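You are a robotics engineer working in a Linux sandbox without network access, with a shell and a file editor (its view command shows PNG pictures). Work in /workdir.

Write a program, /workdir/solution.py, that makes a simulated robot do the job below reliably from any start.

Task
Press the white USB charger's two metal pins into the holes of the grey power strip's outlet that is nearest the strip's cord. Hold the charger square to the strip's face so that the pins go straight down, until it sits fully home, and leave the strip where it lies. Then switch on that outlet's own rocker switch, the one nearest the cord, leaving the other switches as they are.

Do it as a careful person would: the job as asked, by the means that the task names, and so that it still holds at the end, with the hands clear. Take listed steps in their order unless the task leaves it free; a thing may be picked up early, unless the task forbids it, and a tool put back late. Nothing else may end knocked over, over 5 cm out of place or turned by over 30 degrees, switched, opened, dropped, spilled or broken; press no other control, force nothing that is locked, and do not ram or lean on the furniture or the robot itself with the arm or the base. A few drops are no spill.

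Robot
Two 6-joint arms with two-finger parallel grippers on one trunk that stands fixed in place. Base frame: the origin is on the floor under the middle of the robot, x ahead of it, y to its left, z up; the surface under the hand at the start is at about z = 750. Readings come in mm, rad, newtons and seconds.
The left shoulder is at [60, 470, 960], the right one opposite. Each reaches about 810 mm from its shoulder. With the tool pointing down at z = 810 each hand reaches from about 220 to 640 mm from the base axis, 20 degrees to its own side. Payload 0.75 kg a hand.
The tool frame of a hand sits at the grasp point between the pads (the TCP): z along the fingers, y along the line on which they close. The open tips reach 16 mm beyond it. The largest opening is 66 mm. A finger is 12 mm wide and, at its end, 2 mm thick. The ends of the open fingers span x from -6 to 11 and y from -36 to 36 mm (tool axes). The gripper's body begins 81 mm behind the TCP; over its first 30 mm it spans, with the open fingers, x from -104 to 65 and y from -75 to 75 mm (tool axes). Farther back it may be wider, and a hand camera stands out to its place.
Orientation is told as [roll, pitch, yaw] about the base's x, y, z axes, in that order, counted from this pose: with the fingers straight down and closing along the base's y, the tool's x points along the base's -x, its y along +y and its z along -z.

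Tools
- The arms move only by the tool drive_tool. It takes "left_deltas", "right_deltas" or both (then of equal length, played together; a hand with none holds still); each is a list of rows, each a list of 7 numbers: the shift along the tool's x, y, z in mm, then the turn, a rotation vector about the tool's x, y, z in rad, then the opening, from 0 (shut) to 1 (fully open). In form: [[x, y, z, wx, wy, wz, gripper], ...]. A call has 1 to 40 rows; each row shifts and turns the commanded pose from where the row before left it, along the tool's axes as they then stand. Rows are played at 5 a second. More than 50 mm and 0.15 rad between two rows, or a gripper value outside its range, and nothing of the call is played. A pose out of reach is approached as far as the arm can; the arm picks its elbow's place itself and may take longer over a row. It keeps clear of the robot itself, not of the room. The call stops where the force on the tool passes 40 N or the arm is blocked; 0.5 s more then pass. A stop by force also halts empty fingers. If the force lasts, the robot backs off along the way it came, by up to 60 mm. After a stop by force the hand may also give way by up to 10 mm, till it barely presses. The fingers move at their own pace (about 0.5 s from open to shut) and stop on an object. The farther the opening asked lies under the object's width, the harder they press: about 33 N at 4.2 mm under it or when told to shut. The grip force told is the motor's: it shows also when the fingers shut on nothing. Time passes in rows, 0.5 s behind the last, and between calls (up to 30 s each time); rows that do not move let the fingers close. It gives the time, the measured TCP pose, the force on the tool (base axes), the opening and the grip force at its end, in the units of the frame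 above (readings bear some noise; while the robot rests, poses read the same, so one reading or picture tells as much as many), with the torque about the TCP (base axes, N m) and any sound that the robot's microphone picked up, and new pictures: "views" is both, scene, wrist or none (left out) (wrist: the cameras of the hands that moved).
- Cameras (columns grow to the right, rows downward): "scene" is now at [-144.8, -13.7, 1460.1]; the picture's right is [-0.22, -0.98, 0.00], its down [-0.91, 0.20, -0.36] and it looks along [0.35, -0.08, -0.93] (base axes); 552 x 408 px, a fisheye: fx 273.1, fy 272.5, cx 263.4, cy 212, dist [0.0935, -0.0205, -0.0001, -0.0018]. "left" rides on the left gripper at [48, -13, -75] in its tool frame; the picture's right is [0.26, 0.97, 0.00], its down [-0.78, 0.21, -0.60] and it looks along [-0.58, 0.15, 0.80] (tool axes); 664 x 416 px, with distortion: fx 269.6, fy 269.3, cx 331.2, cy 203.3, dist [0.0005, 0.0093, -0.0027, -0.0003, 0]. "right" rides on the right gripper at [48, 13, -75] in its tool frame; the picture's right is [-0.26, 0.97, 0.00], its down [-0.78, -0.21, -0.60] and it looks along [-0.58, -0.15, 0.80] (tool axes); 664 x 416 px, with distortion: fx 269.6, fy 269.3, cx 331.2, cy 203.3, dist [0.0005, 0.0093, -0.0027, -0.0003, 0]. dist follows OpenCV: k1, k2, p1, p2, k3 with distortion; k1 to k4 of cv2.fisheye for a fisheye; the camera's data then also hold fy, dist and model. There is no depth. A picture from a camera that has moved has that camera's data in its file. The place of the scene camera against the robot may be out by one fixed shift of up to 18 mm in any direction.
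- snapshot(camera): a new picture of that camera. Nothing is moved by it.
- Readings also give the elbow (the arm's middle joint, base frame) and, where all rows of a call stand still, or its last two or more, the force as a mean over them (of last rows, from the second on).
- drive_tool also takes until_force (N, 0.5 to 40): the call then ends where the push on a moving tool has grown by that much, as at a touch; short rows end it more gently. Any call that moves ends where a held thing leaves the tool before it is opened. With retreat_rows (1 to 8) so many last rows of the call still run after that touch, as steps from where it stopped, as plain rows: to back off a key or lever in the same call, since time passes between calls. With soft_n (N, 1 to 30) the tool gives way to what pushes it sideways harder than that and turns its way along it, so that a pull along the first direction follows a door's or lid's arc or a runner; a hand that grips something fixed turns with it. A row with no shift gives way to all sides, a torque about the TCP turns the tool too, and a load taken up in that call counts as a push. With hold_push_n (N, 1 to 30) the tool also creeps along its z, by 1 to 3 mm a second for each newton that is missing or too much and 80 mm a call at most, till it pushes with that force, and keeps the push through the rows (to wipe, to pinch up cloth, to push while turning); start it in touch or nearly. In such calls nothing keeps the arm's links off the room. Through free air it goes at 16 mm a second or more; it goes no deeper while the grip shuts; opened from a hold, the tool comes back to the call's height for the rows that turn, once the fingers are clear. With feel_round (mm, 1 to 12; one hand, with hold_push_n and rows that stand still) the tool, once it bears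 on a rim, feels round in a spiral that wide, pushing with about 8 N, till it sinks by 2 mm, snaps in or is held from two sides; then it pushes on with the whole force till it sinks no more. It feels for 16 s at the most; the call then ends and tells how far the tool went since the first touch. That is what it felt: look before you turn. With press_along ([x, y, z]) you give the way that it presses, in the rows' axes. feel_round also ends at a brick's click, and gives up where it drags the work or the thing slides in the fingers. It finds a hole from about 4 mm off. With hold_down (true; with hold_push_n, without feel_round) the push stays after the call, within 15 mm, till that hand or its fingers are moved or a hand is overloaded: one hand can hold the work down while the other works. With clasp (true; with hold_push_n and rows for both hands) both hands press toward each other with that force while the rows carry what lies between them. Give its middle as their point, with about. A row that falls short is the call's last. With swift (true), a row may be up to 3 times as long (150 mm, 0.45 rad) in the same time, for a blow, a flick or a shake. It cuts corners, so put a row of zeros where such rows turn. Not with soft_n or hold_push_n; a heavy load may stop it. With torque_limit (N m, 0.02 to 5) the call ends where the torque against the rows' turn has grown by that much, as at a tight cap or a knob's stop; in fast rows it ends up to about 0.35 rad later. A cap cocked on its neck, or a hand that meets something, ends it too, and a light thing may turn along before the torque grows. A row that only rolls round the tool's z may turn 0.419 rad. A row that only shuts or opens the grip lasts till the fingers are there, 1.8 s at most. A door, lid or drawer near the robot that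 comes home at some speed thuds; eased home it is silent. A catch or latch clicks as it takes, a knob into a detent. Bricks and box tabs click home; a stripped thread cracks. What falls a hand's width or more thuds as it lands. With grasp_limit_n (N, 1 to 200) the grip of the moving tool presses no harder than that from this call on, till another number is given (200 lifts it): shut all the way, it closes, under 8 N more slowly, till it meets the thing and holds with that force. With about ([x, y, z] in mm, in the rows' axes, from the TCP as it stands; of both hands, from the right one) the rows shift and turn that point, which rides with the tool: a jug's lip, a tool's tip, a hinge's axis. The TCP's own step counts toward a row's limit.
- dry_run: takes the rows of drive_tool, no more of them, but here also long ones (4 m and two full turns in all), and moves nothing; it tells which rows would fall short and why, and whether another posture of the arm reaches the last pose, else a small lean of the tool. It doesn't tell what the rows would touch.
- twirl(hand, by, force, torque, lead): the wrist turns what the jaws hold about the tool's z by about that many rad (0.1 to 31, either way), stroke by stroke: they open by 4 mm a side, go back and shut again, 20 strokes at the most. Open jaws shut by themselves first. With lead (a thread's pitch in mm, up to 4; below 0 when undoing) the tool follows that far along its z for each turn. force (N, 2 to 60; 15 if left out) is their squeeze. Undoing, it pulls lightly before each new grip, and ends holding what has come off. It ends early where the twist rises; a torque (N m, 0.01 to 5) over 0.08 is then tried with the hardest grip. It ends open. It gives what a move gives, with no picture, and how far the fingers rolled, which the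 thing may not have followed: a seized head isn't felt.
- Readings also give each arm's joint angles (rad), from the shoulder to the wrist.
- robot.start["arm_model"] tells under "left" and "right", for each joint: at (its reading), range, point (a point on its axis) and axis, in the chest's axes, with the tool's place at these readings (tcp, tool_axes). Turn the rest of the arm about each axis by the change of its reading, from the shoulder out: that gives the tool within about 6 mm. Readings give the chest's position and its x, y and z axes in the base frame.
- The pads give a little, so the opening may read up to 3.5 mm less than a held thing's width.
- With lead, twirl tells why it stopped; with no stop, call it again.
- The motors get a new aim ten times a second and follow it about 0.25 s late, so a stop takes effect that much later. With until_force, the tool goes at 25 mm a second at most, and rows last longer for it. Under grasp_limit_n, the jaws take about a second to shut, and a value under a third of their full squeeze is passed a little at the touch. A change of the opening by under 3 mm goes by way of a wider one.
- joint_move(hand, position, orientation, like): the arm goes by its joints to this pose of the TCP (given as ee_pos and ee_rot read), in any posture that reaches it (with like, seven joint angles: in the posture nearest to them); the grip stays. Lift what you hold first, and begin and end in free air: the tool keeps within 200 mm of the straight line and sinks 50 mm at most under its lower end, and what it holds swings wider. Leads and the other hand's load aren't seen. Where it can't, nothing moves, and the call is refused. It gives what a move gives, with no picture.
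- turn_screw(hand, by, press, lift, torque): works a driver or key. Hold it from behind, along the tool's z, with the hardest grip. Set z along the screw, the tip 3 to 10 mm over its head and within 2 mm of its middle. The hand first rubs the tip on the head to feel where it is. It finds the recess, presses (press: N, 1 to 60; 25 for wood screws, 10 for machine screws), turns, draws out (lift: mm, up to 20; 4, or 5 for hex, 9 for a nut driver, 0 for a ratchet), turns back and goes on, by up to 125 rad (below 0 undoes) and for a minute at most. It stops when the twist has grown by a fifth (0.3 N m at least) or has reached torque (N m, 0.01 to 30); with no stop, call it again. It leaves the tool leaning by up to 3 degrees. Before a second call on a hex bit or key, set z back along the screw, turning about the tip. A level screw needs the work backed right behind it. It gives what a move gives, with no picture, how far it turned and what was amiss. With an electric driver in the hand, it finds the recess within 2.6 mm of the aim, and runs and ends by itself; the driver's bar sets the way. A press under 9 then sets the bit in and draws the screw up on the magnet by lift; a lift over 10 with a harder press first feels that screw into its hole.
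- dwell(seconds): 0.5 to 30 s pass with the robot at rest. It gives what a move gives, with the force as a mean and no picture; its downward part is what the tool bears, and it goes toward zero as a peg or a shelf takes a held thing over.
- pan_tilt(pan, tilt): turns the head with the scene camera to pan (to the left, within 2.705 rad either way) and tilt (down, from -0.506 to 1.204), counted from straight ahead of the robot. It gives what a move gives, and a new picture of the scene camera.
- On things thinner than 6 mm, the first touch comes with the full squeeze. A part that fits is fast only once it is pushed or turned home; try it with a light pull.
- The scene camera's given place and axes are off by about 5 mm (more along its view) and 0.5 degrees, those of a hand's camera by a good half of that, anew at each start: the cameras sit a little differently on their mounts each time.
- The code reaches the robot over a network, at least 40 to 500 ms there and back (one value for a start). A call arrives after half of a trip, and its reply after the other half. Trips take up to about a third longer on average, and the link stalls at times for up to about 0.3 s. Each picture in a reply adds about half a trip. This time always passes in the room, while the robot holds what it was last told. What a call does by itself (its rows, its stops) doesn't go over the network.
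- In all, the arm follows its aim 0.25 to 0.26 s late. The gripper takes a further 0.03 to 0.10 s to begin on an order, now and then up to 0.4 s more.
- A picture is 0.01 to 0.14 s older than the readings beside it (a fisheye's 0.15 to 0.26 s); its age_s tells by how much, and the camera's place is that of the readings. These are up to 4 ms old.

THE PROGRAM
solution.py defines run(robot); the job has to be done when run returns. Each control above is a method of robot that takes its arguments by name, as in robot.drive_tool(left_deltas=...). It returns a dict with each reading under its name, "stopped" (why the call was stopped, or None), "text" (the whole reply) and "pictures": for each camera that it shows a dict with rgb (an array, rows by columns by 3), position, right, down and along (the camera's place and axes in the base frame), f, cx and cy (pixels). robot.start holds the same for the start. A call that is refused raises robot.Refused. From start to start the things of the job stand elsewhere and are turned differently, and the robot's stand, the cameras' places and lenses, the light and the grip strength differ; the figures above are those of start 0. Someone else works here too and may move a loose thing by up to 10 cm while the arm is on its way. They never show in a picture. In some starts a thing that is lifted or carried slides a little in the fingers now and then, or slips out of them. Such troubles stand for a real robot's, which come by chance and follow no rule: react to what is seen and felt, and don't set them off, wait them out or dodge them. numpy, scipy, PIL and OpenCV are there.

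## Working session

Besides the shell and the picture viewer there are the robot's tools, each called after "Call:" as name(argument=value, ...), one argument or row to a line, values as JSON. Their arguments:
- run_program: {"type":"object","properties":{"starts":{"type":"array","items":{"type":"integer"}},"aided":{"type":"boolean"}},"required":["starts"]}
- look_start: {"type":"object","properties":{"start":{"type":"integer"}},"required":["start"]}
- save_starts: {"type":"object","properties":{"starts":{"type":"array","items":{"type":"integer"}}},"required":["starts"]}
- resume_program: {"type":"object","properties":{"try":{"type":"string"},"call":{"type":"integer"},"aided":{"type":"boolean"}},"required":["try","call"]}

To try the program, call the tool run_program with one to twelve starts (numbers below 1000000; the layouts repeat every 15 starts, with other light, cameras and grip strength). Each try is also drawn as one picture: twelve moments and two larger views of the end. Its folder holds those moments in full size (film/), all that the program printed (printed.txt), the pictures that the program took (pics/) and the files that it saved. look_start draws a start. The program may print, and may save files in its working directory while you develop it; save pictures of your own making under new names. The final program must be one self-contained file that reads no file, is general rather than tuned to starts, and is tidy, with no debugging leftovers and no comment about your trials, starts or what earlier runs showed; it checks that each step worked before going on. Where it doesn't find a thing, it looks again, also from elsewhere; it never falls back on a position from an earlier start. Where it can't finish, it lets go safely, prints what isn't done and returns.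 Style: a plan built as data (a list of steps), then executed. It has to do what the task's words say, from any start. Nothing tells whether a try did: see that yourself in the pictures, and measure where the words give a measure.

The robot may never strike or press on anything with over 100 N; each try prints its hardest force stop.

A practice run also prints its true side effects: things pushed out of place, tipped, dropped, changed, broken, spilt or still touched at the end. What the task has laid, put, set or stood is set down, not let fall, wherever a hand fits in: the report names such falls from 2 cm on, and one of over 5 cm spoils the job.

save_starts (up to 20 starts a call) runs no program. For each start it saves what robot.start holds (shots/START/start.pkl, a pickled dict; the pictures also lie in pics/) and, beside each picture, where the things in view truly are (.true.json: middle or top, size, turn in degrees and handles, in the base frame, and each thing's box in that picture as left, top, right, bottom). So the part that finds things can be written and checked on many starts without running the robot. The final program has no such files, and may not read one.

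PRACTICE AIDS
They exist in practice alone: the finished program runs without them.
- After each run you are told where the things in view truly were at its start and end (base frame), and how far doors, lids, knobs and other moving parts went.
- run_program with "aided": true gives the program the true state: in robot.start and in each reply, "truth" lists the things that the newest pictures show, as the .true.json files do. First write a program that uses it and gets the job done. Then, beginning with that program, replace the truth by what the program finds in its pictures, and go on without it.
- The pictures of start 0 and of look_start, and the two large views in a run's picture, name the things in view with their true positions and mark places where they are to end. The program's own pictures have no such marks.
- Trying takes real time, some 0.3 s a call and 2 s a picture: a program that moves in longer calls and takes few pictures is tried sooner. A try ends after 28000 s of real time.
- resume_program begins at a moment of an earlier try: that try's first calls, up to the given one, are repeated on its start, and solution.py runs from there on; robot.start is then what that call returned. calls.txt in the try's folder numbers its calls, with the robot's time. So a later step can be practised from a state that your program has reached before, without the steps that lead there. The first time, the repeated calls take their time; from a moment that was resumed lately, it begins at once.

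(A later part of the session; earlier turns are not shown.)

```bash
cd /workdir; cat src/c_room.py src/e_plan.py; cat dev/build.py dev/ed.py dev/sum.py
```

```text
# ---------------------------------------------------------------- the table from above

def on_table(picture, level, cell=4):
    """A grid over the work area on that level, and its pixels."""
    (x0, y0), (x1, y1) = WORK_AREA
    x, y = np.meshgrid(np.arange(x0, x1, cell), np.arange(y0, y1, cell), indexing="ij")
    grid = np.stack([x, y, np.full(x.shape, level)], axis=-1).astype(float)
    return grid, picture.see(grid)


def patches(picture, mask, level):
    """Middle, width and length of each patch of a mask, laid out on that level."""
    grid, pixels = on_table(picture, level)
    laid = cv2.morphologyEx((sample(mask.astype(np.float32), pixels) > 0.5).astype(np.uint8),
                            cv2.MORPH_OPEN, disc(4))
    for blob in blobs(laid):
        points = grid[blob[:, 1], blob[:, 0]]
        yield (points.mean(axis=0), *np.sqrt(12 * abs(np.linalg.eigvalsh(np.cov(points[:, :2].T)))))


def strip_mask(scene):
    warm, pink = cv2.blur(scene.warm, (3, 3)), cv2.blur(scene.pink, (3, 3))
    return (warm - 2 * pink > 0.07) & (pink < -0.025) & (scene.light > scene.DARK)


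def spot_strips(scene, level):
    """Rough middles of the patches in the scene picture that may be the strip, likeliest first."""
    fits = [(abs(width - 75) + abs(length - 320) / 3, middle)
            for middle, width, length in patches(scene, strip_mask(scene), level)
            if width > 35 and length > 150]
    return [middle for _, middle in sorted(fits, key=lambda fit: fit[0])]


def spot_chargers(scene, level):
    """The same for the charger."""
    ground = cv2.medianBlur(np.clip(scene.warm * 500 + 128, 0, 255).astype(np.uint8), 41)
    warm = scene.warm - (ground - 128.0) / 500
    fits = []
    for middle, width, length in patches(scene, (warm > 0.055) & (scene.light > scene.DARK), level):
        inside, around = (scene.see(circle(middle, radius)) for radius in (8, 50))
        if 15 < width and length < 90 and np.median(sample(warm, inside)) < 0.3:
            crowded = np.mean(sample(scene.warm, around) > 0.07)
            fits.append((abs(width - 42) + abs(length - 52) / 2 + 60 * crowded, middle))
    return [middle for _, middle in sorted(fits, key=lambda fit: fit[0])]


def scene_error(scene, strip):
    """By how much the scene picture shows the strip away from where it lies."""
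    votes = (strip_mask(scene) - 0.5) * (scene.light > scene.DARK)
    corners = carry(strip, box_corners(STRIP_BOX))
    errors = np.array(list(product(range(-30, 31, 2), range(-30, 31, 2), [0])))
    scores = [votes[scene.cover(scene.see(corners + error)) > 0].sum() for error in errors]
    return errors[np.argmax(scores)]


class Room:
    """What the hands must keep clear of: table, platform, strip and the clutter on the table."""

    CELL = 4
    LAYERS = ((0, 4), (14, 40), (56, 145))  # what may reach the first height is given the second

    def __init__(self):
        self.table, self.strip, self.charger, self.clutter = TABLE_Z, None, None, []

    def bare(self):
        """The same room without the charger."""
        room = copy(self)
        room.charger = None
        return room

    def map_clutter(self, scene, charger=None):
        """Takes whatever is not bare table, strip or charger in the scene picture for clutter."""
        warm, pink = cv2.blur(scene.warm, (3, 3)), cv2.blur(scene.pink, (3, 3))
        odd = (abs(warm - 2 * pink) > 0.075) | (abs(warm) > 0.13) | (scene.light < scene.DARK)
        for blob in blobs(scene.light < scene.DARK):
            if 200 < len(blob) < 3000:  # a dark frame may hide a lighter inside
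                odd |= scene.cover(blob) > 0
        known = [] if self.strip is None else [carry(self.strip, box_corners(STRIP_BOX))]
        known += [] if charger is None else [carry(charger, CHARGER_POINTS)]
        for points in known:
            odd &= cv2.dilate(scene.cover(scene.see(points)), disc(13)) == 0
        odd = cv2.morphologyEx(odd.astype(np.uint8), cv2.MORPH_OPEN, disc(2))
        bulky = cv2.morphologyEx(odd, cv2.MORPH_OPEN, disc(7))
        self.clutter = []
        for least, height in self.LAYERS:
            filled = True
            for z in np.linspace(0, least, 5):
                grid, pixels = on_table(scene, self.table + z, self.CELL)
                filled &= sample((bulky if least else odd).astype(np.float32), pixels) > 0.5
            filled &= grid[..., 0] > PLATFORM_BOX[1][0] + 84  # nearer, the platform hides the table
            for blob in blobs(filled):
                filled[blob[:, 1], blob[:, 0]] = len(blob) > least * 0.6
            if filled.any():
                self.clutter.append((height, distance_transform_edt(~filled) * self.CELL))

    def distance(self, points, with_table=True):
        """Distance of points from the nearest obstacle."""
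        height = points[..., 2] - self.table
        nearest = box_distance(points, PLATFORM_BOX)
        if with_table:
            nearest = np.minimum(nearest, height)
        if self.strip is not None:
            local = carry(inv(self.strip), points)
            for box in (STRIP_BOX, ROCKERS_BOX, CORD_BOX):
                nearest = np.minimum(nearest, box_distance(local, box))
        if self.charger is not None:
            nearest = np.minimum(nearest, body_distance(carry(inv(self.charger), points)))
        for top, beside in self.clutter:
            cells = np.round((points[..., :2] - WORK_AREA[0]) / self.CELL).astype(int)
            inside = np.clip(cells, 0, np.array(beside.shape) - 1)
            sideways = beside[inside[..., 0], inside[..., 1]] + norm(cells - inside) * self.CELL
            nearest = np.minimum(nearest, np.hypot(sideways, np.maximum(height - top, 0)) - 3)
        return nearest


# ---------------------------------------------------------------- choosing grasps

Hold = namedtuple("Hold", "tool gap drawback")  # the tool's pose is told in the charger frame
Move = namedtuple("Move", "arm hold place")

LIFT = 50.0
HOVER = 25.0
SEAT_DRAWBACKS = np.array([0, 8.0])


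def plug_holds():
    """Holds that lean so far that the hand can turn the pins down and its camera sees them."""
    return [Hold(shift(22 * Z) @ facing(-np.sin(lean * DEG) * Y - np.cos(lean * DEG) * Z, X),
                 2 * BODY_HALF[0] + spare, abs(lean - 49) / 15 + (26 - spare) / 10)
            for lean, spare in product((40, 45, 50, 55), (26, 14))]


def carry_holds(skews=((0, 0),), backs=(6,), spares=(26,)):
    """Holds across either pair of the body's sides; the skews turn them about the tool's x and z."""
    holds = []
    for closing, (lean, twist), back, spare in product((X, -X, Y, -Y), skews, backs, spares):
        skew = turn((lean * DEG, 0, twist * DEG))
        drawback = np.hypot(lean, twist) / 6 + (back - 6) / 6 + (26 - spare) / 10
        if spare > 20 or lean == twist == 0:
            square = facing(spin(closing, np.arange(0, 360, 15) * DEG)[:, :3, 2], closing)
            holds += [Hold(tool, 2 * abs(closing) @ BODY_HALF + spare, drawback)
                      for tool in shift(BODY_MIDDLE) @ square @ skew @ shift(-back * Z)]
    return holds


PLUG_HOLDS = plug_holds()
PLAIN_HOLDS = carry_holds()
CARRY_HOLDS = carry_holds(list(product((0, -12, 12, -22, 22), (0, -15, 15))), (6, 12, 18), (26, 14))


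def grasp_efforts(arm, room, chargers, holds):
    """The arm's effort with each hold (rows) on each resting charger (columns)."""
    tools, gaps, drawbacks = (np.array(column) for column in zip(*holds))
    rising = np.einsum("cj,hjk->hck", chargers[:, 2, :3], tools[:, :3, 1:3])
    pairs = np.argwhere((abs(rising[..., 0]) < 0.4) & (rising[..., 1] < -0.4))
    efforts = np.full((len(holds), len(chargers)), np.inf)
    for begin in range(0, len(pairs), 4000):
        h, c = pairs[begin:begin + 4000].T
        efforts[h, c] = arm.effort(room, chargers[c] @ tools[h], gaps[h], LIFT)[0] + drawbacks[h]
    return efforts


def seat_efforts(arm, room, tool):
    """The arm's effort at the outlet for each seat, with the charger held by a tool at that pose."""
    tools = room.strip @ SEATS @ tool
    return arm.effort(room, tools, 2 * BODY_HALF[0] + 20, PIN_LENGTH + HOVER)[0] + SEAT_DRAWBACKS


def plug_efforts(arms, room, chargers, holds):
    """Effort of bringing each charger (last axis) to the outlet, by arm and hold."""
    efforts = np.full((len(arms), len(holds), len(chargers)), np.inf)
    for arm, own in zip(arms, efforts):
        seats = np.array([[seat_efforts(arm, room, hold.tool).min()] for hold in holds])
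        if seats.min() < np.inf:
            own[:] = grasp_efforts(arm, room, chargers, holds) + seats
    return efforts


def free_places(room, ups, step):
    """Poses in which the charger can be laid on bare table."""
    spots = np.array(list(product(range(270, 640, step), range(-210, 330, step), [room.table])))
    spots = spots[room.distance(spots, with_table=False) > 45]
    return np.concatenate([resting(up, (spots + middle_height(up) * Z)[:, None],
                                   np.arange(0, 360, 15) * DEG).reshape(-1, 4, 4) for up in ups])


def shunning(holds, failed):
    """The holds, with more drawback for those that are like the ones that failed."""
    tools = np.array([hold.tool for hold in holds])
    likeness = sum((np.exp(-apart(tools, hold.tool)[1] / (6 * DEG)) for hold in failed),
                   np.zeros(len(holds)))
    return [hold._replace(drawback=hold.drawback + like / 2) for hold, like in zip(holds, likeness)]


def plan_move(arms, room, charger, failed):
    """The next move: to the outlet (no place), or to a place from which that is easier."""
    plugs, carries = shunning(PLUG_HOLDS, failed), shunning(CARRY_HOLDS, failed)
    direct = plug_efforts(arms, room, charger[None], plugs)[..., 0]
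    arm, hold = np.unravel_index(direct.argmin(), direct.shape)
    best, least = Move(arms[arm], plugs[hold], None), direct.min()
    for ups, step, detours in ((UPS[:1], 30, 0), (UPS, 55, 3)):
        if least < (np.inf if detours else 6):
            return best
        places = free_places(room, ups, step)
        rest = plug_efforts(arms, room, places, plugs).min(axis=(0, 1)) + 2
        if detours:
            lays = np.vstack([grasp_efforts(arm, room, places, PLAIN_HOLDS) for arm in arms])
            for _ in range(detours):
                onward = (lays + rest).min(axis=1, keepdims=True)
                rest = np.minimum(rest, (lays + onward).min(axis=0) + 5)
        distance, angle = apart(charger, places)
        rest = rest + distance / 500 + angle / 10
        places, rest = places[rest < np.inf], rest[rest < np.inf]
        for arm in arms:
            picks = grasp_efforts(arm, room, charger[None], carries)[:, 0]
            for k in np.argsort(picks)[:20]:
                if picks[k] + rest.min(initial=np.inf) < least:
                    totals = picks[k] + grasp_efforts(arm, room, places, [carries[k]])[0] + rest
                    if totals.min() < least:
                        best, least = Move(arm, carries[k], places[totals.argmin()]), totals.min()
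    if least == np.inf:
        raise Trouble("neither hand can get at the charger")
    return best


def plan_return(arm, room, hold, charger):
    """Where to lay back a charger that was taken from this pose: there, or on the table near by."""
    places = free_places(room, UPS, 40)
    if carry(charger, CHARGER_POINTS)[:, 2].min() < room.table + 5:
        places = np.concatenate([charger[None], places])
    distance, angle = apart(charger, places)
    efforts = grasp_efforts(arm, room, places, [hold])[0] + distance / 60 + angle
    if efforts.min() == np.inf:
        raise Trouble("there is no place to lay the charger back")
    return places[efforts.argmin()]


def plan_poke(arms, room, target, normal, steepest):
    """Arm, tool pose and point of the shut fingertips with which to press on a spot of a face."""
    lean, around, roll = np.array(list(product(
        np.arange(0, steepest + 1, 10), range(0, 360, 15), range(0, 360, 30)))).T * DEG
    tools = spin(Z, around) @ spin(Y, lean) @ spin(Z, roll) @ facing(-Z, Y)
    z, back, front, thickness = FINGER[0]
    corners = box_corners(((back, -thickness, z), (front, thickness, z)))
    weights = np.exp(-carry(tools, corners) @ normal)
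    points = weights @ corners / weights.sum(axis=1, keepdims=True)
    tools = shift(target) @ tools @ shift(-points)
    efforts = np.array([arm.effort(room, shift(9 * Z) @ tools, 0.0, LIFT)[0] for arm in arms])
    efforts += (lean / (35 * DEG)) ** 2
    if body_distance(carry(inv(room.charger), target)) > 3:
        beside = body_distance(carry(inv(room.charger) @ tools, hand_points(0.0))).min(axis=1)
        efforts += np.where(beside > 4, 10 / np.maximum(beside - 2, 2), np.inf)
    arm, k = np.unravel_index(efforts.argmin(), efforts.shape)
    if efforts[arm, k] == np.inf:
        raise Trouble("neither hand can press there")
    dbg("poke", arms[arm].name, efforts[arm, k], "lean", lean[k] / DEG, (inv(room.strip) @ tools[k])[:3, [0, 2]].T.ravel(), points[k])  # DEV
    return arms[arm], tools[k], points[k]


"""build.py [--final] [--quiet] [--state FILE] [--stop STEP] [--exp FILE]"""
import sys,glob,base64,zlib,pickle,argparse
ap=argparse.ArgumentParser();ap.add_argument('--final',action='store_true');ap.add_argument('--quiet',action='store_true')
ap.add_argument('--state');ap.add_argument('--stop');ap.add_argument('--exp');a=ap.parse_args()
src=''.join(open(f).read() for f in sorted(glob.glob('/workdir/src/?_*.py')))
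if a.final:
    src=''.join(l for l in src.splitlines(True) if not l.rstrip().endswith('# DEV'))
else:
    blob,call='',0
    if a.state:
        raw=open(a.state,'rb').read();st=pickle.loads(raw);call=st['call'];blob=base64.b64encode(zlib.compress(raw)).decode()
        print('resume at call',call,'step',st['step'])
    src+=f"\n\nRESUME_STATE={blob!r}\nRESUME_CALL={call}\nSTOP_AT={a.stop!r}\nVERBOSE={not a.quiet}\n"
    src+=open(a.exp).read() if a.exp else "def experiment(job): pass\n"
    src+=open('/workdir/dev/wrap.py').read()
compile(src,'solution.py','exec')
open('/workdir/solution.py','w').write(src)
def sub(f,a,b):
    s=open(f).read();assert s.count(a)==1,(f,a,s.count(a));open(f,'w').write(s.replace(a,b))
def between(f,a,b,new):
    s=open(f).read();i=s.index(a);j=s.index(b,i) if b else len(s);open(f,'w').write(s[:i]+new+s[j:])
A,B,C,D,P,J=['/workdir/src/'+n for n in ('a_head.py','b_vision.py','c_room.py','d_arm.py','e_plan.py','f_job.py')]
import sys,glob,re,pickle,numpy as np
for d in sorted(sum((glob.glob(f'/workdir/runs/{p}*') for p in sys.argv[1:]),[]),key=lambda d:(d.split('/')[-1][:3],int(d.split('start')[-1]))):
    try: L=open(d+'/debug.txt').read().split('\n')
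    except Exception: print(d,'no debug');continue
    g=lambda pat:[l for l in L if re.search(pat,l)]
    f=lambda pat:[float(m[1]) for l in L for m in [re.search(pat,l)] if m]
    print(d.split('/')[-1],'misfit',f(r'misfit (\S+)'),'moves',[l.split()[2][0] for l in g(r'\] move ')],'near',min(f(r'near look (\S+)'),default=0),'grip',min(f(r'\] grip \S+ (\S+)'),default=0),'holes',min(f(r'\] outlet (\d+)'),default=0),'looks',len(g('tips')),'pokes',len(g(r'\] poke ')),'pre',f(r'before poke (\S+)'),'insp',[(m[1],m[2]) for l in L for m in [re.search(r'inspect \d+ \[.*?\] (\S+) \[.*?(\S+)\s*\]',l)] if m])
    for l in g('TROUBLE|STOPPED'): print('     ',l[:170])
    p=open(d+'/printed.txt').read()
    if 'Traceback' in p or 'Error' in p or 'Not done' in p: print(p[-600:])
```

```bash
cd /workdir; for d in runs/015_start*; do echo == $d; grep -n -E "press |depth|STEP|step" $d/debug.txt | awk '/set the pins/{f=1} f' | head -0; done; grep -n "" runs/015_start39/debug.txt | tail -75 | cut -c1-220
```

```text
== runs/015_start32
== runs/015_start36
== runs/015_start38
== runs/015_start39
== runs/015_start41
== runs/015_start42
== runs/015_start43
== runs/015_start44
212:[201] outlet 11 [ 0.06  0.04  0.15 -0.12 -0.11  0.23]
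213:[201]    tips [ 0.64 -0.39 11.24] [0.11 0.85 0.46]
214:[202]      glide left [-1.12  0.41 -0.61] 0.53 dq [  1.99   0.37   7.39  29.     6.28 -35.03] lag [ 2.46  9.21 -2.48 -4.59  6.3  19.95]
215:[203]      glide left [-2.3  -0.07 -1.72] 0.51 dq [  3.01   1.31   1.26 -10.18  -1.83   7.07] lag [ -3.41   7.9  -13.11   1.2    4.52  16.69]
216:[204]      glide left [ 0.45 -0.12 -0.15] 0.36 dq [ -1.1    0.66  -3.85 -16.15  -3.11  19.86] lag [-2.45  7.24 -9.26 21.72 11.3  -6.95]
217:[205] grip 30.90 0.91 0.97 [ 0.29  0.62 -4.83  3.09  0.2   0.27]
218:[205] slid 4.91 3.11 [-13.99  89.93  32.05] [1.09  inf]
219:[205] outlet 9 [-0.07  0.4   0.47  0.12 -0.01 -0.18]
220:[205]    tips [ 0.51 -0.23  2.95] [ 0.13  0.16 -0.26]
221:[205] == set the pins into the holes
222:[206]      press 0 [ 1.3  -0.82 14.94] [1.6, -1.5, 5.5] []
223:[207]      press 0 [ 1.16 -0.44 12.97] [1.2, 0.0, 6.8] []
224:[208]      press 0 [ 0.88 -0.56 12.05] [-3.1, 1.5, 5.5] []
225:[209]      press 0 [ 0.86 -0.44 10.72] [-4.8, 4.3, 8.0] []
226:[210]      press 0 [ 1.62 -1.52 10.45] [-7.4, 7.3, 10.0] []
227:[211]      press 1.50 [ 1.23 -1.33  9.57] [4.4, -4.4, 7.1] []
228:[212]      press 1.50 [ 1.19 -1.2   8.29] [-4.2, 3.3, 7.9] []
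229:[213]      press 1.50 [ 1.19 -1.07  7.54] [-2.7, 0.1, 9.0] []
230:[214]      press 3.00 [ 1.31 -1.11  6.25] [-1.3, 0.8, 9.3] []
231:[215]      press 3.00 [ 1.48 -1.17  6.13] [-3.6, 2.2, 11.7] []
232:[216]      press 6.00 [ 1.25 -1.06  5.65] [1.6, -5.5, 14.1] []
233:[217] grip 30.90 0.89 0.06 [ 0.38  0.92 -4.47  3.25 -0.2   0.4 ]
234:[217]    depth [ 1.   -1.38 -8.12]
235:[217] == press the charger in
236:[218]      press 6 [ 1.01 -0.58  5.37] [-3.5, 0.0, 12.5] []
237:[219]      press 9 [0.68 0.15 2.91] [-2.4, 0.7, 18.4] []
238:[220]      press 9 [1.23 0.18 0.7 ] [-0.5, -0.9, 21.6] ['heard: snap']
239:[221]      press 9 [1.23 0.18 0.7 ] [-0.7, 0.4, 20.7] []
240:[222]      press 12 [1.18 0.47 0.29] [2.3, -2.5, 22.9] []
241:[223]      press 14 [ 0.93  1.   -1.01] [2.3, -5.6, 25.9] []
242:[224]      press 14 [ 0.68  1.49 -1.5 ] [4.9, -5.8, 15.5] []
243:[225] grip 30.90 0.82 0.00 [ 1.21 -1.89 -1.68 -4.47 -2.11  4.37]
244:[225]    depth [  1.13   1.44 -11.84]
245:[226]      press 16 [ 0.17  3.86 -4.76] [0.9, -6.6, 27.3] []
246:[227]      press 16 [-0.36  4.53 -4.81] [6.3, -9.9, 14.4] []
247:[228]      press 19 [-0.91  5.46 -5.01] [6.6, -8.5, 22.5] []
248:[229] grip 30.90 0.64 0.00 [  0.33 -28.91   7.4  -71.91   0.35   0.96]
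249:[229]    depth [  0.65   5.74 -18.9 ]
250:[232]      glide left [ 0.79  0.55 -3.89] 0.43 dq [  0.83   8.59  -0.39  21.8   -3.9  -23.19] lag [ -0.83 -31.13   0.39 -12.94   8.42  27.4 ]
251:[232] == see that it sits fully home
252:[233]      way left None spare 7.32 -10.68 to [ 1.28  0.73  1.07 -0.63  1.49  2.78]
253:[233]      way left 0 spare 17.16 0 to [ 1.28  0.73  1.07 -0.63  1.49  2.78]
254:[235]      travel left [-2.15 -0.64 -2.48]
255:[236] lamp 110.78 104.52
256:[236] inspect 11 [-6.38  3.61  0.63  0.07  0.05 -0.13] 0.91 [ 0.25 -0.45 -0.11] False
257:[236] == switch the outlet on
258:[236] poke right 3.29 lean 20.00 [-1.    0.03  0.    0.01  0.34 -0.94] [ 7.4  -1.18 16.  ]
259:[236]      way left None spare 64.04 0 to [ 0.07 -0.39  2.05  0.04  1.52  0.15]
260:[237]      travel left [-1.53  0.39 -0.18]
261:[240]      way right None spare 23.37 0 to [0.88 0.68 1.25 0.34 1.06 0.47]
262:[241]      travel right [ 0.52 -1.99 -1.27]
263:[242]      glide right [1.99 0.04 0.95] 0.50 dq [-0.68 -1.62 -0.62 -6.12 -5.08  3.39] lag [  3.    -0.45   7.45  18.17  -4.54 -10.13]
264:[243]      glide right [-0.3  -0.58 -0.75] 0.38 dq [-0.92  1.8  -0.96  1.44  4.04  2.71] lag [ 0.33 -2.25  3.34 16.73 -0.14 -4.17]
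265:[244] before poke 0.96 [ 1.19 -0.47  0.  ]
266:[245]      glide right [1.25 0.53 1.42] 0.32 dq [-1.2   0.32 -5.62 -0.65  3.19 -4.35] lag [ -1.63  -2.57  13.06  17.38 -10.09  -5.78]
267:[246]      glide right [ 0.57 -0.97 -0.5 ] 0.28 dq [-1.53  0.07  1.31 -1.35  0.   -5.51] lag [  4.53 -19.63  11.75   9.34 -10.1   -1.51]
268:[247]      glide right [-0.25 -0.84 -0.7 ] 0.42 dq [ 0.98 -0.04  1.27 -6.21  0.98 -0.27] lag [  3.71 -19.78  -0.59  13.51  -6.09  -7.92]
269:[248]      press 0.00 [ 0.06 -0.09  5.32] [-5.2, -4.7, 3.8] []
270:[249]      press 0.00 [ 1.97 -1.33  3.14] [-10.7, -14.1, 4.5] []
271:[250]      press 0.00 [ 1.25 -0.4   1.35] [-7.1, -10.5, 5.0] ['heard: click']
272:[251]      press 0.00 [ 1.24 -0.27  1.27] [-7.6, -8.3, 4.8] []
273:[252]      press 1.50 [ 1.21 -0.34  1.28] [-5.1, -7.6, 6.3] []
274:[253]      press 3.00 [ 1.19 -0.36  1.18] [-0.7, -3.9, 10.9] []
275:[254]      press 6.00 [ 1.19 -0.45  1.18] [6.4, 5.8, 17.3] []
276:[254] poked [  7.52 -38.55   3.18]
277:[256]      glide right [-0.04 -2.22 -5.27] 2.84 dq [  0.78  10.43  -4.64 -13.12   8.61 -39.9 ] lag [  0.26 -47.63   3.81  13.04  -8.75  -9.5 ]
278:[256]      way right None spare 14.45 0 to [ 0.08 -0.39  2.06  0.01  1.51  0.08]
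279:[257]      travel right [-0.32  1.85 -0.75]
280:[260]      way left None spare 99.72 0 to [ 1.34  0.75  0.94 -0.62  1.61  2.76]
281:[261]      travel left [ 0.09  0.07 -1.05]
282:[262] lamp 233.22 108.77
283:[262] inspect 10 [ 0.06 -0.11 -0.06 -0.07 -0.06 -0.09] 0.90 [ 0.18 -0.45 -0.12] True
284:[262] == withdraw the hands
285:[262]      way left None spare 98.91 0 to [ 0.07 -0.39  2.05  0.04  1.52  0.15]
286:[263]      travel left [ 0.46 -0.53 -0.75]
```

```bash
cd /workdir; for d in runs/013_start* runs/014_start* runs/015_start*; do echo == $d; awk '/== press the charger in/{f=1} /== see that/{f=0} f' $d/debug.txt | grep -E "press [0-9]|depth" | sed -E 's/\[-?[0-9.]+, -?[0-9.]+, (-?[0-9.]+)\]/F\1/; s/ +/ /g; s/^\[[0-9]+\] //' | tr '\n' '|'; echo; grep -m1 inspect $d/debug.txt | cut -c1-140; done
```

```text
== runs/013_start16
press 6 [-0.33 0.46 5.53] F18.3 []|press 9 [-0.1 0.69 4.84] F20.1 []|press 12 [-0.55 1.45 1.06] F21.2 ['heard: snap']|press 12 [-0.54 1.4 0.97] F24.3 []|press 14 [-0.56 1.6 0.77] F26.9 []|depth [ -0.63 1.64 -13.13]|
[128] inspect 12 [-1.07 -1.08  0.24 -0.14  0.06  0.2 ] 0.96 [ 0.19 -0.   -0.29] False
== runs/013_start17
press 6 [ 1.14 -0.24 5.15] F18.9 []|press 9 [0.85 0.02 0.78] F19.2 ['heard: snap']|press 9 [ 0.84 -0.13 0.76] F20.9 []|press 12 [ 1. -0.13 0.74] F26.4 []|press 14 [ 0.89 -0.07 0.49] F26.4 []|depth [ 0.95 0.17 -13.28]|
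[121] inspect 11 [-0.03 -0.53  0.23  0.09  0.08  0.03] 0.98 [ 0.1  -0.37 -0.27] False
== runs/013_start26
press 6 [ 0.04 -0.26 5.56] F18.6 []|press 9 [-0.1 -0.29 1.85] F21.2 ['heard: snap']|press 9 [ 0.02 -0.31 1.6 ] F20.7 []|press 12 [ 0.12 -0.32 1.53] F27.9 []|press 14 [ 0.04 -0.3 1.4 ] F30.0 []|depth [ 0.06 -0.4 -12.58]|
[218] inspect 12 [-0.8   0.26  0.21 -0.09  0.01 -0.23] 0.94 [ 0.49 -0.18 -0.17] False
== runs/014_start30
press 6 [0.21 1. 5.35] F17.5 []|press 9 [0.04 0.77 1.24] F19.6 ['heard: snap']|press 9 [0.16 0.91 1.14] F20.2 []|press 12 [0.24 0.71 1.13] F8.7 []|press 14 [0.26 0.71 1.13] F26.1 []|depth [ 0.78 0.29 -12.84]|
[229] inspect 10 [ 0.46  0.53 -0.26 -0.03  0.15 -0.12] 0.84 [-0.02 -0.2   0.05] False
== runs/014_start31
press 6 [ 0.75 -1.36 4.93] F18.6 []|press 9 [ 0.06 -0.08 1.15] F19.2 ['heard: snap']|press 9 [ 0.21 -0.41 0.95] F22.3 []|press 12 [ 0.28 -0.2 0.65] F27.1 []|press 14 [ 0.31 -0.17 0.35] F26.5 []|depth [ 0.33 -0.16 -13.24]|
[163] inspect 12 [ 0.07 -2.59  0.18 -0.22 -0.04  0.13] 0.96 [ 0.12 -0.03 -0.16] False
== runs/014_start33
press 6 [ 0.13 -0.7 1.43] F18.2 []|press 9 [ 0.11 -0.68 1.33] F22.6 []|press 12 [ 0.09 -0.7 1.24] F25.8 []|press 14 [ 0.19 -0.6 1.14] F29.7 []|depth [ 0.37 -0.51 -12.81]|
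[137] inspect 12 [ 0.66 -0.13  0.3  -0.28  0.02 -0.25] 0.87 [ 0.31 -0.31 -0.52] False
== runs/014_start34
press 6 [-0.01 -1.01 1.92] F17.3 ['heard: snap']|press 6 [-0.1 -1.45 0.59] F13.9 []|press 6 [-0.1 -1.21 0.65] F11.4 []|press 9 [-0.15 -1.22 0.48] F14.8 []|press 12 [-0.07 -1.2 0.38] F20.6 []|press 14 [-0.08 -1.17 0.27] F25.1 []|depth [ 0.36 -1.15 -13.7 ]|
[180] inspect 10 [ 0.1  -1.37  0.4  -0.32  0.14  0.  ] 1.00 [ 0.13 -0.25 -0.36] False
== runs/014_start35
press 6 [ 0.41 -1.12 5.34] F20.4 []|press 9 [ 0.38 -1.25 4.94] F19.5 []|press 12 [-1.09 1.22 1.08] F20.0 ['heard: snap']|press 12 [-0.9 1.12 0.86] F29.6 []|press 14 [-0.83 1.12 0.76] F29.6 []|depth [ -0.22 1.36 -12.96]|
[137] inspect 11 [-0.3   1.61 -0.02  0.06 -0.06 -0.44] 0.94 [-0.07 -0.35 -0.29] False
== runs/014_start37
press 6 [ 1.05 -1.07 4.97] F19.9 []|press 9 [0.27 1.18 1.06] F19.7 ['heard: snap']|press 9 [0.41 0.94 0.95] F25.4 []|press 12 [0.42 0.84 0.95] F29.2 []|press 14 [0.47 0.82 0.94] F30.2 []|depth [ 0.67 0.55 -12.97]|
[195] inspect 9 [ 1.37  3.39 -0.24  0.05  0.25 -0.68] 0.98 [-0.07 -0.36  0.24] False
== runs/014_start40
press 6 [ 1.64 -0.81 5.76] F20.6 []|press 9 [ 1.47 -0.74 5.31] F21.4 []|press 12 [0.97 1.26 1.04] F25.1 ['heard: snap']|press 12 [1.03 1.28 0.83] F28.8 []|press 14 [ 1.16 1.41 -0.39] F27.7 []|press 14 [ 1.13 1.51 -0.69] F28.8 []|depth [ 1.32 1.38 -14.01]|
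[136] inspect 9 [ 2.18  0.51  0.66 -0.04 -0.1   0.59] 0.98 [ 0.48 -0.42  0.22] False
== runs/014_start44

== runs/015_start32
press 6 [ 0.61 -0.95 4.89] F17.7 []|press 9 [ 0.28 -0.67 1.02] F18.3 ['heard: snap']|press 9 [ 0.36 -0.66 1. ] F20.3 []|press 12 [ 0.46 -0.66 0.9 ] F23.5 []|press 14 [ 0.43 -0.56 0.81] F20.8 []|depth [ 0.6 -0.51 -13.03]|
[127] inspect 11 [ 0.52 -0.06 -0.54 -0.02 -0.24 -0.08] 0.98 [-0.02 -0.31 -0.02] False
== runs/015_start36
press 6 [-0.34 -0.39 0.99] F18.9 []|press 9 [-0.39 -0.38 0.99] F12.9 []|press 12 [-0.25 -0.26 0.99] F28.4 []|press 14 [-0.25 -0.36 0.99] F33.1 []|depth [ 0.12 -0.5 -12.95]|
[130] inspect 11 [ 0.4  -1.12  0.31  0.33  0.15  0.28] 0.99 [ 0.22 -0.05  0.27] False
== runs/015_start38
press 6 [ 0.68 -0.93 5.11] F16.8 []|press 9 [ 0.01 -0.12 2.98] F18.6 []|press 9 [-0.1 -0.01 1.14] F23.2 ['heard: snap']|press 9 [-0.06 -0.03 1.05] F22.6 []|press 12 [ 0.08 -0.01 0.95] F26.3 []|press 14 [ 0.04 -0. 0.95] F26.5 []|depth [ 0.01 -0.02 -12.87]|
[133] inspect 11 [-0.77  0.31 -0.02 -0.09 -0.18 -0.35] 0.98 [ 0.1  -0.32 -0.48] False
== runs/015_start39
press 6 [ 1.01 -0.58 5.37] F12.5 []|press 9 [0.68 0.15 2.91] F18.4 []|press 9 [1.23 0.18 0.7 ] F21.6 ['heard: snap']|press 9 [1.23 0.18 0.7 ] F20.7 []|press 12 [1.18 0.47 0.29] F22.9 []|press 14 [ 0.93 1. -1.01] F25.9 []|press 14 [ 0.68 1.49 -1.5 ] F15.5 []|depth [ 1.13 1.44 -11.84]|press 16 [ 0.17 3.86 -4.76] F27.3 []|press 16 [-0.36 4.53 -4.81] F14.4 []|press 19 [-0.91 5.46 -5.01] F22.5 []|depth [ 0.65 5.74 -18.9 ]|
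[236] inspect 11 [-6.38  3.61  0.63  0.07  0.05 -0.13] 0.91 [ 0.25 -0.45 -0.11] False
== runs/015_start41
press 6 [-0.21 -0.88 6.05] F16.3 []|press 9 [ 0.08 -0.79 5.54] F21.5 []|press 12 [-0.53 -0.41 1.51] F23.3 ['heard: snap']|press 12 [-0.5 -0.43 1.42] F25.1 []|press 14 [-0.49 -0.53 1.2 ] F29.2 []|depth [ -0.52 -0.71 -12.67]|
[222] inspect 12 [-1.33 -0.8   0.13 -0.23  0.02  0.26] 0.85 [ 0.48 -0.19 -0.19] False
== runs/015_start42
press 6 [ 0.46 -0.9 5.48] F19.0 []|press 9 [ 0.39 -0.7 5.15] F21.7 []|press 12 [ 0.2 -0.34 1.42] F21.1 ['heard: snap']|press 12 [ 0.17 -0.3 1.32] F24.1 []|press 14 [ 0.24 -0.29 1.2 ] F28.2 []|depth [ 0.25 -0.27 -12.81]|
[133] inspect 10 [-0.87 -0.76  0.38 -0.14 -0.08 -0.01] 0.95 [ 0.05 -0.19 -0.26] False
== runs/015_start43
press 6 [ 0.03 -1.56 3. ] F15.6 []|press 6 [ 0.11 -1.54 2. ] F17.3 ['heard: snap']|press 6 [ 0.11 -1.55 1.91] F16.4 []|press 9 [ 0.21 -1.55 1.8 ] F19.9 []|press 12 [ 0.28 -1.48 1.62] F19.6 []|press 14 [ 0.36 -1.52 1.53] F24.2 []|depth [ 0.93 -1.31 -12.2 ]|press 16 [ 0.82 -1.47 1.3 ] F31.4 []|press 19 [ 0.69 -1.15 0.72] F31.5 []|depth [ 1.05 -0.7 -13.01]|
[109] inspect 12 [ 0.33 -0.83  0.49 -0.7   0.22  0.04] 0.86 [ 0.66 -0.15 -0.4 ] False
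== runs/015_start44
press 6 [-1.11 -0.41 0.76] F16.6 []|press 9 [-1.02 -0.28 0.76] F17.8 []|press 12 [-1.03 -0.33 0.67] F17.2 []|press 14 [-0.92 0.23 0.57] F28.4 []|depth [ 0.39 -1.04 -13.36]|
[138] inspect 9 [ 0.62  0.21 -0.3  -0.16  0.09  0.07] 1.00 [0.29 0.37 1.12] False
```

```bash
cd /workdir; python3 dev/sum.py 011 012 013 014 015 | cut -c1-230 | grep -v "^  "; grep -h -o "heard: [a-z ,]*" runs/01*/debug.txt | sort | uniq -c; cat dev/wrap.py
```

```text
011_start0 misfit [1.61] moves ['r'] near 0.98 grip 0.81 holes 4.0 looks 7 pokes 1 pre [] insp [('0.82', '-0.39'), ('0.97', '-0.27')]
011_start3 misfit [1.25] moves ['r', 'l'] near 0.92 grip 0.84 holes 8.0 looks 7 pokes 1 pre [] insp [('0.92', '-0.23'), ('0.93', '-0.35')]
011_start7 misfit [1.57] moves ['l'] near 0.97 grip 0.89 holes 6.0 looks 9 pokes 1 pre [] insp [('1.00', '-0.18'), ('1.00', '-0.13')]
012_start16 misfit [1.58] moves ['r', 'r', 'r', 'r', 'r', 'r', 'r', 'r', 'r', 'r', 'r', 'r'] near 0.3 grip 0 holes 0 looks 0 pokes 0 pre [] insp []
ger lies where it was
lay the charger handy: the charger no longer lies where it was
lay the charger handy: the charger no longer lies where it was
lay the charger handy: the charger no longer lies where it was
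lay the charger handy: the charger no longer lies where it was
lay the charger handy: the charger no longer lies where it was
Not done: find the charger; lay the charger handy; take the charger; bring it to the outlet; steer the pins over the holes; set the pins into the holes; press the charger in; see that it sits fully home; switch the outlet on; with
calls 193 cpu 216

012_start17 misfit [1.13] moves ['r', 'l', 'l'] near 0.86 grip 0.53 holes 8.0 looks 6 pokes 0 pre [] insp []
<run_path>.Trouble: the left arm fell short: stopped in row 6 (left hand): the force on the tool passed its limit at 40 N (the readings are from after the stop); the commanded pose is now the measured one

calls 209 cpu 46

012_start19 misfit [1.68, 1.12] moves ['r', 'l', 'l', 'l'] near 0.84 grip 0.53 holes 7.0 looks 11 pokes 1 pre [0.98] insp [('0.95', '-0.31'), ('0.94', '-0.6')]
012_start20 misfit [1.03] moves ['r', 'l'] near 0.93 grip 0.88 holes 8.0 looks 5 pokes 1 pre [0.97] insp [('0.94', '-0.73'), ('0.90', '-0.47')]
012_start21 misfit [2.52] moves ['r', 'l'] near 0.91 grip 0.86 holes 6.0 looks 5 pokes 1 pre [0.96] insp [('1.00', '-0.43'), ('1.00', '-0.19')]
012_start23 misfit [2.06] moves ['r', 'l'] near 0.86 grip 0.77 holes 8.0 looks 7 pokes 1 pre [0.93] insp [('0.86', '-0.03'), ('0.85', '-0.2')]
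012_start24 misfit [0.88] moves ['r', 'l'] near 0.92 grip 0.86 holes 7.0 looks 5 pokes 1 pre [0.97] insp [('0.93', '-0.76'), ('0.94', '-0.79')]
012_start25 misfit [2.25, 1.76, 2.64, 1.61, 1.94, 1.54, 1.69] moves ['r', 'l'] near 0.91 grip 0.79 holes 6.0 looks 5 pokes 1 pre [0.93] insp [('0.91', '-0.41'), ('0.99', '0.23')]
012_start26 misfit [1.46] moves ['r', 'l'] near 0.88 grip 0.55 holes 8.0 looks 4 pokes 0 pre [] insp []
<run_path>.Trouble: the left arm fell short: stopped in row 6 (left hand): the force on the tool passed its limit at 40 N (the readings are from after the stop); the commanded pose is now the measured one

calls 168 cpu 29

012_start27 misfit [1.08] moves ['r', 'l'] near 0.8 grip 0.86 holes 6.0 looks 4 pokes 1 pre [0.92] insp [('0.97', '0.05'), ('0.97', '-0.34')]
012_start28 misfit [1.99] moves ['l'] near 0.94 grip 0.58 holes 6.0 looks 6 pokes 2 pre [0.95, 1.0] insp [('0.92', '3.78'), ('0.96', '-0.37'), ('0.98', '0.49')]
012_start29 misfit [0.98, 1.33] moves ['l', 'r'] near 0.92 grip 0.83 holes 7.0 looks 6 pokes 2 pre [0.96, 0.95] insp [('0.55', '0.7'), ('0.96', '0.96'), ('0.54', '-0.25'), ('0.75', '-0.1'), ('0.90', '1.')]
013_start16 misfit [1.95] moves ['r', 'l'] near 0.85 grip 0.84 holes 7.0 looks 3 pokes 1 pre [0.99] insp [('0.96', '-0.29'), ('0.97', '0.31')]
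013_start17 misfit [0.78] moves ['r', 'l'] near 0.88 grip 0.86 holes 9.0 looks 3 pokes 1 pre [1.0] insp [('0.98', '-0.27'), ('1.00', '-0.3')]
013_start26 misfit [1.37] moves ['r', 'l', 'l'] near 0.86 grip 0.86 holes 8.0 looks 10 pokes 1 pre [0.99] insp [('0.94', '-0.17'), ('0.99', '0.68')]
014_start30 misfit [1.82] moves ['r', 'r', 'r', 'r'] near 0.82 grip 0.76 holes 5.0 looks 3 pokes 1 pre [0.99] insp [('0.84', '0.05'), ('0.88', '0.09')]
014_start31 misfit [1.7] moves ['r', 'r', 'l'] near 0.85 grip 0.76 holes 8.0 looks 3 pokes 1 pre [0.97] insp [('0.96', '-0.16'), ('0.93', '-0.28')]
014_start33 misfit [1.44] moves ['r', 'l'] near 0.89 grip 0.89 holes 9.0 looks 4 pokes 1 pre [1.0] insp [('0.87', '-0.52'), ('0.94', '-0.04')]
014_start34 misfit [1.1] moves ['r', 'l', 'l'] near 0.87 grip 0.67 holes 9.0 looks 3 pokes 1 pre [0.97] insp [('1.00', '-0.36'), ('0.99', '-0.34')]
014_start35 misfit [0.98] moves ['r', 'l'] near 0.92 grip 0.86 holes 9.0 looks 3 pokes 1 pre [0.66] insp [('0.94', '-0.29'), ('0.86', '-0.37')]
014_start37 misfit [1.29] moves ['l', 'l'] near 0.89 grip 0.55 holes 9.0 looks 8 pokes 1 pre [0.99] insp [('0.98', '0.24'), ('0.94', '0.07')]
014_start40 misfit [1.93] moves ['r', 'l'] near 0.96 grip 0.62 holes 9.0 looks 3 pokes 1 pre [0.97] insp [('0.98', '0.22'), ('0.98', '0.18')]
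014_start44 misfit [0.95] moves ['l', 'r', 'r', 'r', 'r', 'r', 'r', 'r', 'r'] near 0.9 grip 0.86 holes 0 looks 0 pokes 0 pre [] insp []
y for the right arm
find the strip: no clear way for the right arm
find the strip: no clear way for the right arm
find the strip: no clear way for the right arm
find the strip: no clear way for the right arm
find the strip: no clear way for the right arm
find the strip: no clear way for the right arm
Not done: find the strip; calibrate the arms; find the charger; lay the charger handy; take the charger; bring it to the outlet; steer the pins over the holes; set the pins into the holes; press the charger in; see that it sits fu
calls 212 cpu 90

015_start32 misfit [1.18] moves ['r', 'l'] near 0.95 grip 0.85 holes 8.0 looks 3 pokes 1 pre [0.84] insp [('0.98', '-0.02'), ('0.98', '-0.11')]
015_start36 misfit [1.58] moves ['r', 'l'] near 0.88 grip 0.8 holes 8.0 looks 3 pokes 1 pre [1.0] insp [('0.99', '0.27'), ('0.99', '-0.17')]
015_start38 misfit [1.81] moves ['r', 'l'] near 0.92 grip 0.83 holes 8.0 looks 3 pokes 1 pre [0.75] insp [('0.98', '-0.48'), ('0.99', '-0.3')]
015_start39 misfit [1.08] moves ['r', 'l', 'r', 'l', 'l'] near 0.78 grip 0.64 holes 9.0 looks 3 pokes 1 pre [0.96] insp [('0.91', '-0.11'), ('0.90', '-0.12')]
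015_start41 misfit [0.99] moves ['r', 'l', 'l', 'l'] near 0.91 grip 0.79 holes 8.0 looks 4 pokes 1 pre [0.78] insp [('0.85', '-0.19'), ('0.87', '-0.09')]
015_start42 misfit [1.03] moves ['r', 'l'] near 0.9 grip 0.84 holes 8.0 looks 3 pokes 1 pre [0.85] insp [('0.95', '-0.26'), ('0.96', '0.73')]
015_start43 misfit [2.23] moves ['l'] near 0.96 grip 0.85 holes 8.0 looks 3 pokes 1 pre [1.0] insp [('0.86', '-0.4'), ('0.95', '0.17')]
015_start44 misfit [1.33] moves ['l', 'r'] near 0.93 grip 0.77 holes 8.0 looks 3 pokes 1 pre [0.99] insp [('1.00', '1.12'), ('1.00', '1.16')]
     30 heard: click
     17 heard: snap


# ================================================================ practice-only wrapper
import pickle, base64, zlib, io, traceback, time as _time
np.set_printoptions(precision=2, suppress=True, linewidth=220)
_LOG, _TEXT, _SHOWN = [], [], [0]
_CALLS = [RESUME_CALL]


def dbg(*args, quiet=False, show=None):
    text = f"[{_CALLS[0]}] " + " ".join(f"{a:.2f}" if isinstance(a, (float, np.floating)) else str(a) for a in args)
    _TEXT.append(text)
    if not quiet and VERBOSE:
        print(text)
    if show is not None:
        picture, charger, strip = (*show, None)[:3]
        k = 2
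        im = cv2.resize(np.clip(picture.rgb * 1.3, 0, 255).astype(np.uint8)[..., ::-1], None, fx=k, fy=k, interpolation=cv2.INTER_CUBIC)
        def dots(px, colour, r=1):
            for p in px:
                cv2.circle(im, tuple(int(v) for v in ((p + .5) * k - .5) * 8), r * 6, colour, -1, cv2.LINE_AA, 3)
        if charger is not None:
            dots(picture.project(carry(charger, outline(picture, charger, True)[0][::2])), (0, 255, 0))
        if strip is not None:
            dots(picture.project(carry(strip, HOLES)), (0, 0, 255), 2)
        cv2.imwrite(f"seen_{_CALLS[0]:03d}.jpg", im)


class _Robot:
    def __init__(self, robot):
        self._robot, self.start, self.Refused = robot, robot.start, robot.Refused
        _LOG.append((RESUME_CALL, "start", {}, dict(robot.start)))

    def __getattr__(self, name):
        def call(**kw):
            _CALLS[0] += 1
            reply = getattr(self._robot, name)(**kw)
            _LOG.append((_CALLS[0], name, kw, dict(reply)))
            return reply
        return call


def _plain(x):
    if isinstance(x, Arm):
        return ("ARM", x.name)
    if isinstance(x, tuple) and hasattr(x, "_fields"):
        return ("NT", type(x).__name__, [_plain(v) for v in x])
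    if isinstance(x, list):
    return x


def _unplain(x, job):
    if isinstance(x, tuple) and len(x) and isinstance(x[0], str):
        if x[0] == "ARM":
            return job.arms[x[1] == "right"]
        if x[0] == "NT":
            return globals()[x[1]](*[_unplain(v, job) for v in x[2]])
    if isinstance(x, list):
        return [_unplain(v, job) for v in x]
    return x


def checkpoint(job, name):
    state = dict(step=name, call=_CALLS[0], room=dict(vars(job.room)),
                 arms=[{k: v for k, v in vars(a).items() if k not in ("robot", "reply")} for a in job.arms],
                 job={k: _plain(v) for k, v in vars(job).items() if k not in ("robot", "room", "arms")})
    pickle.dump(state, open(f"state_{_CALLS[0]:03d}.pkl", "wb"))
    dbg("==", name)
    if name == STOP_AT:
        experiment(job)
        return True


def resumed(job, robot, names):
    if not RESUME_STATE:
        return job, 0
    state = pickle.loads(zlib.decompress(base64.b64decode(RESUME_STATE)))
    vars(job.room).update(state["room"])
    for arm, own in zip(job.arms, state["arms"]):
        vars(arm).update(own)
    vars(job).update({k: _unplain(v, job) for k, v in state["job"].items()})
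    if state["step"] not in names:
        experiment(job)
        return job, len(names)
    return job, names.index(state["step"])


_run = run


def run(robot):
    t = _time.process_time()
    try:
        if RESUME_STATE:
            robot.start.setdefault("pictures", {})
            for name in ("left", "right"):
                robot.start["pictures"].setdefault(name, dict(right=X, down=Y, along=Z, position=X))
        _run(_Robot(robot))
    except Exception:
        print(traceback.format_exc()[-1500:])
    finally:
        print("calls", _CALLS[0], "cpu", round(_time.process_time() - t))
        open("debug.txt", "w").write("\n".join(_TEXT) + "\n")
        pickle.dump(_LOG, open("log.pkl", "wb"))
```

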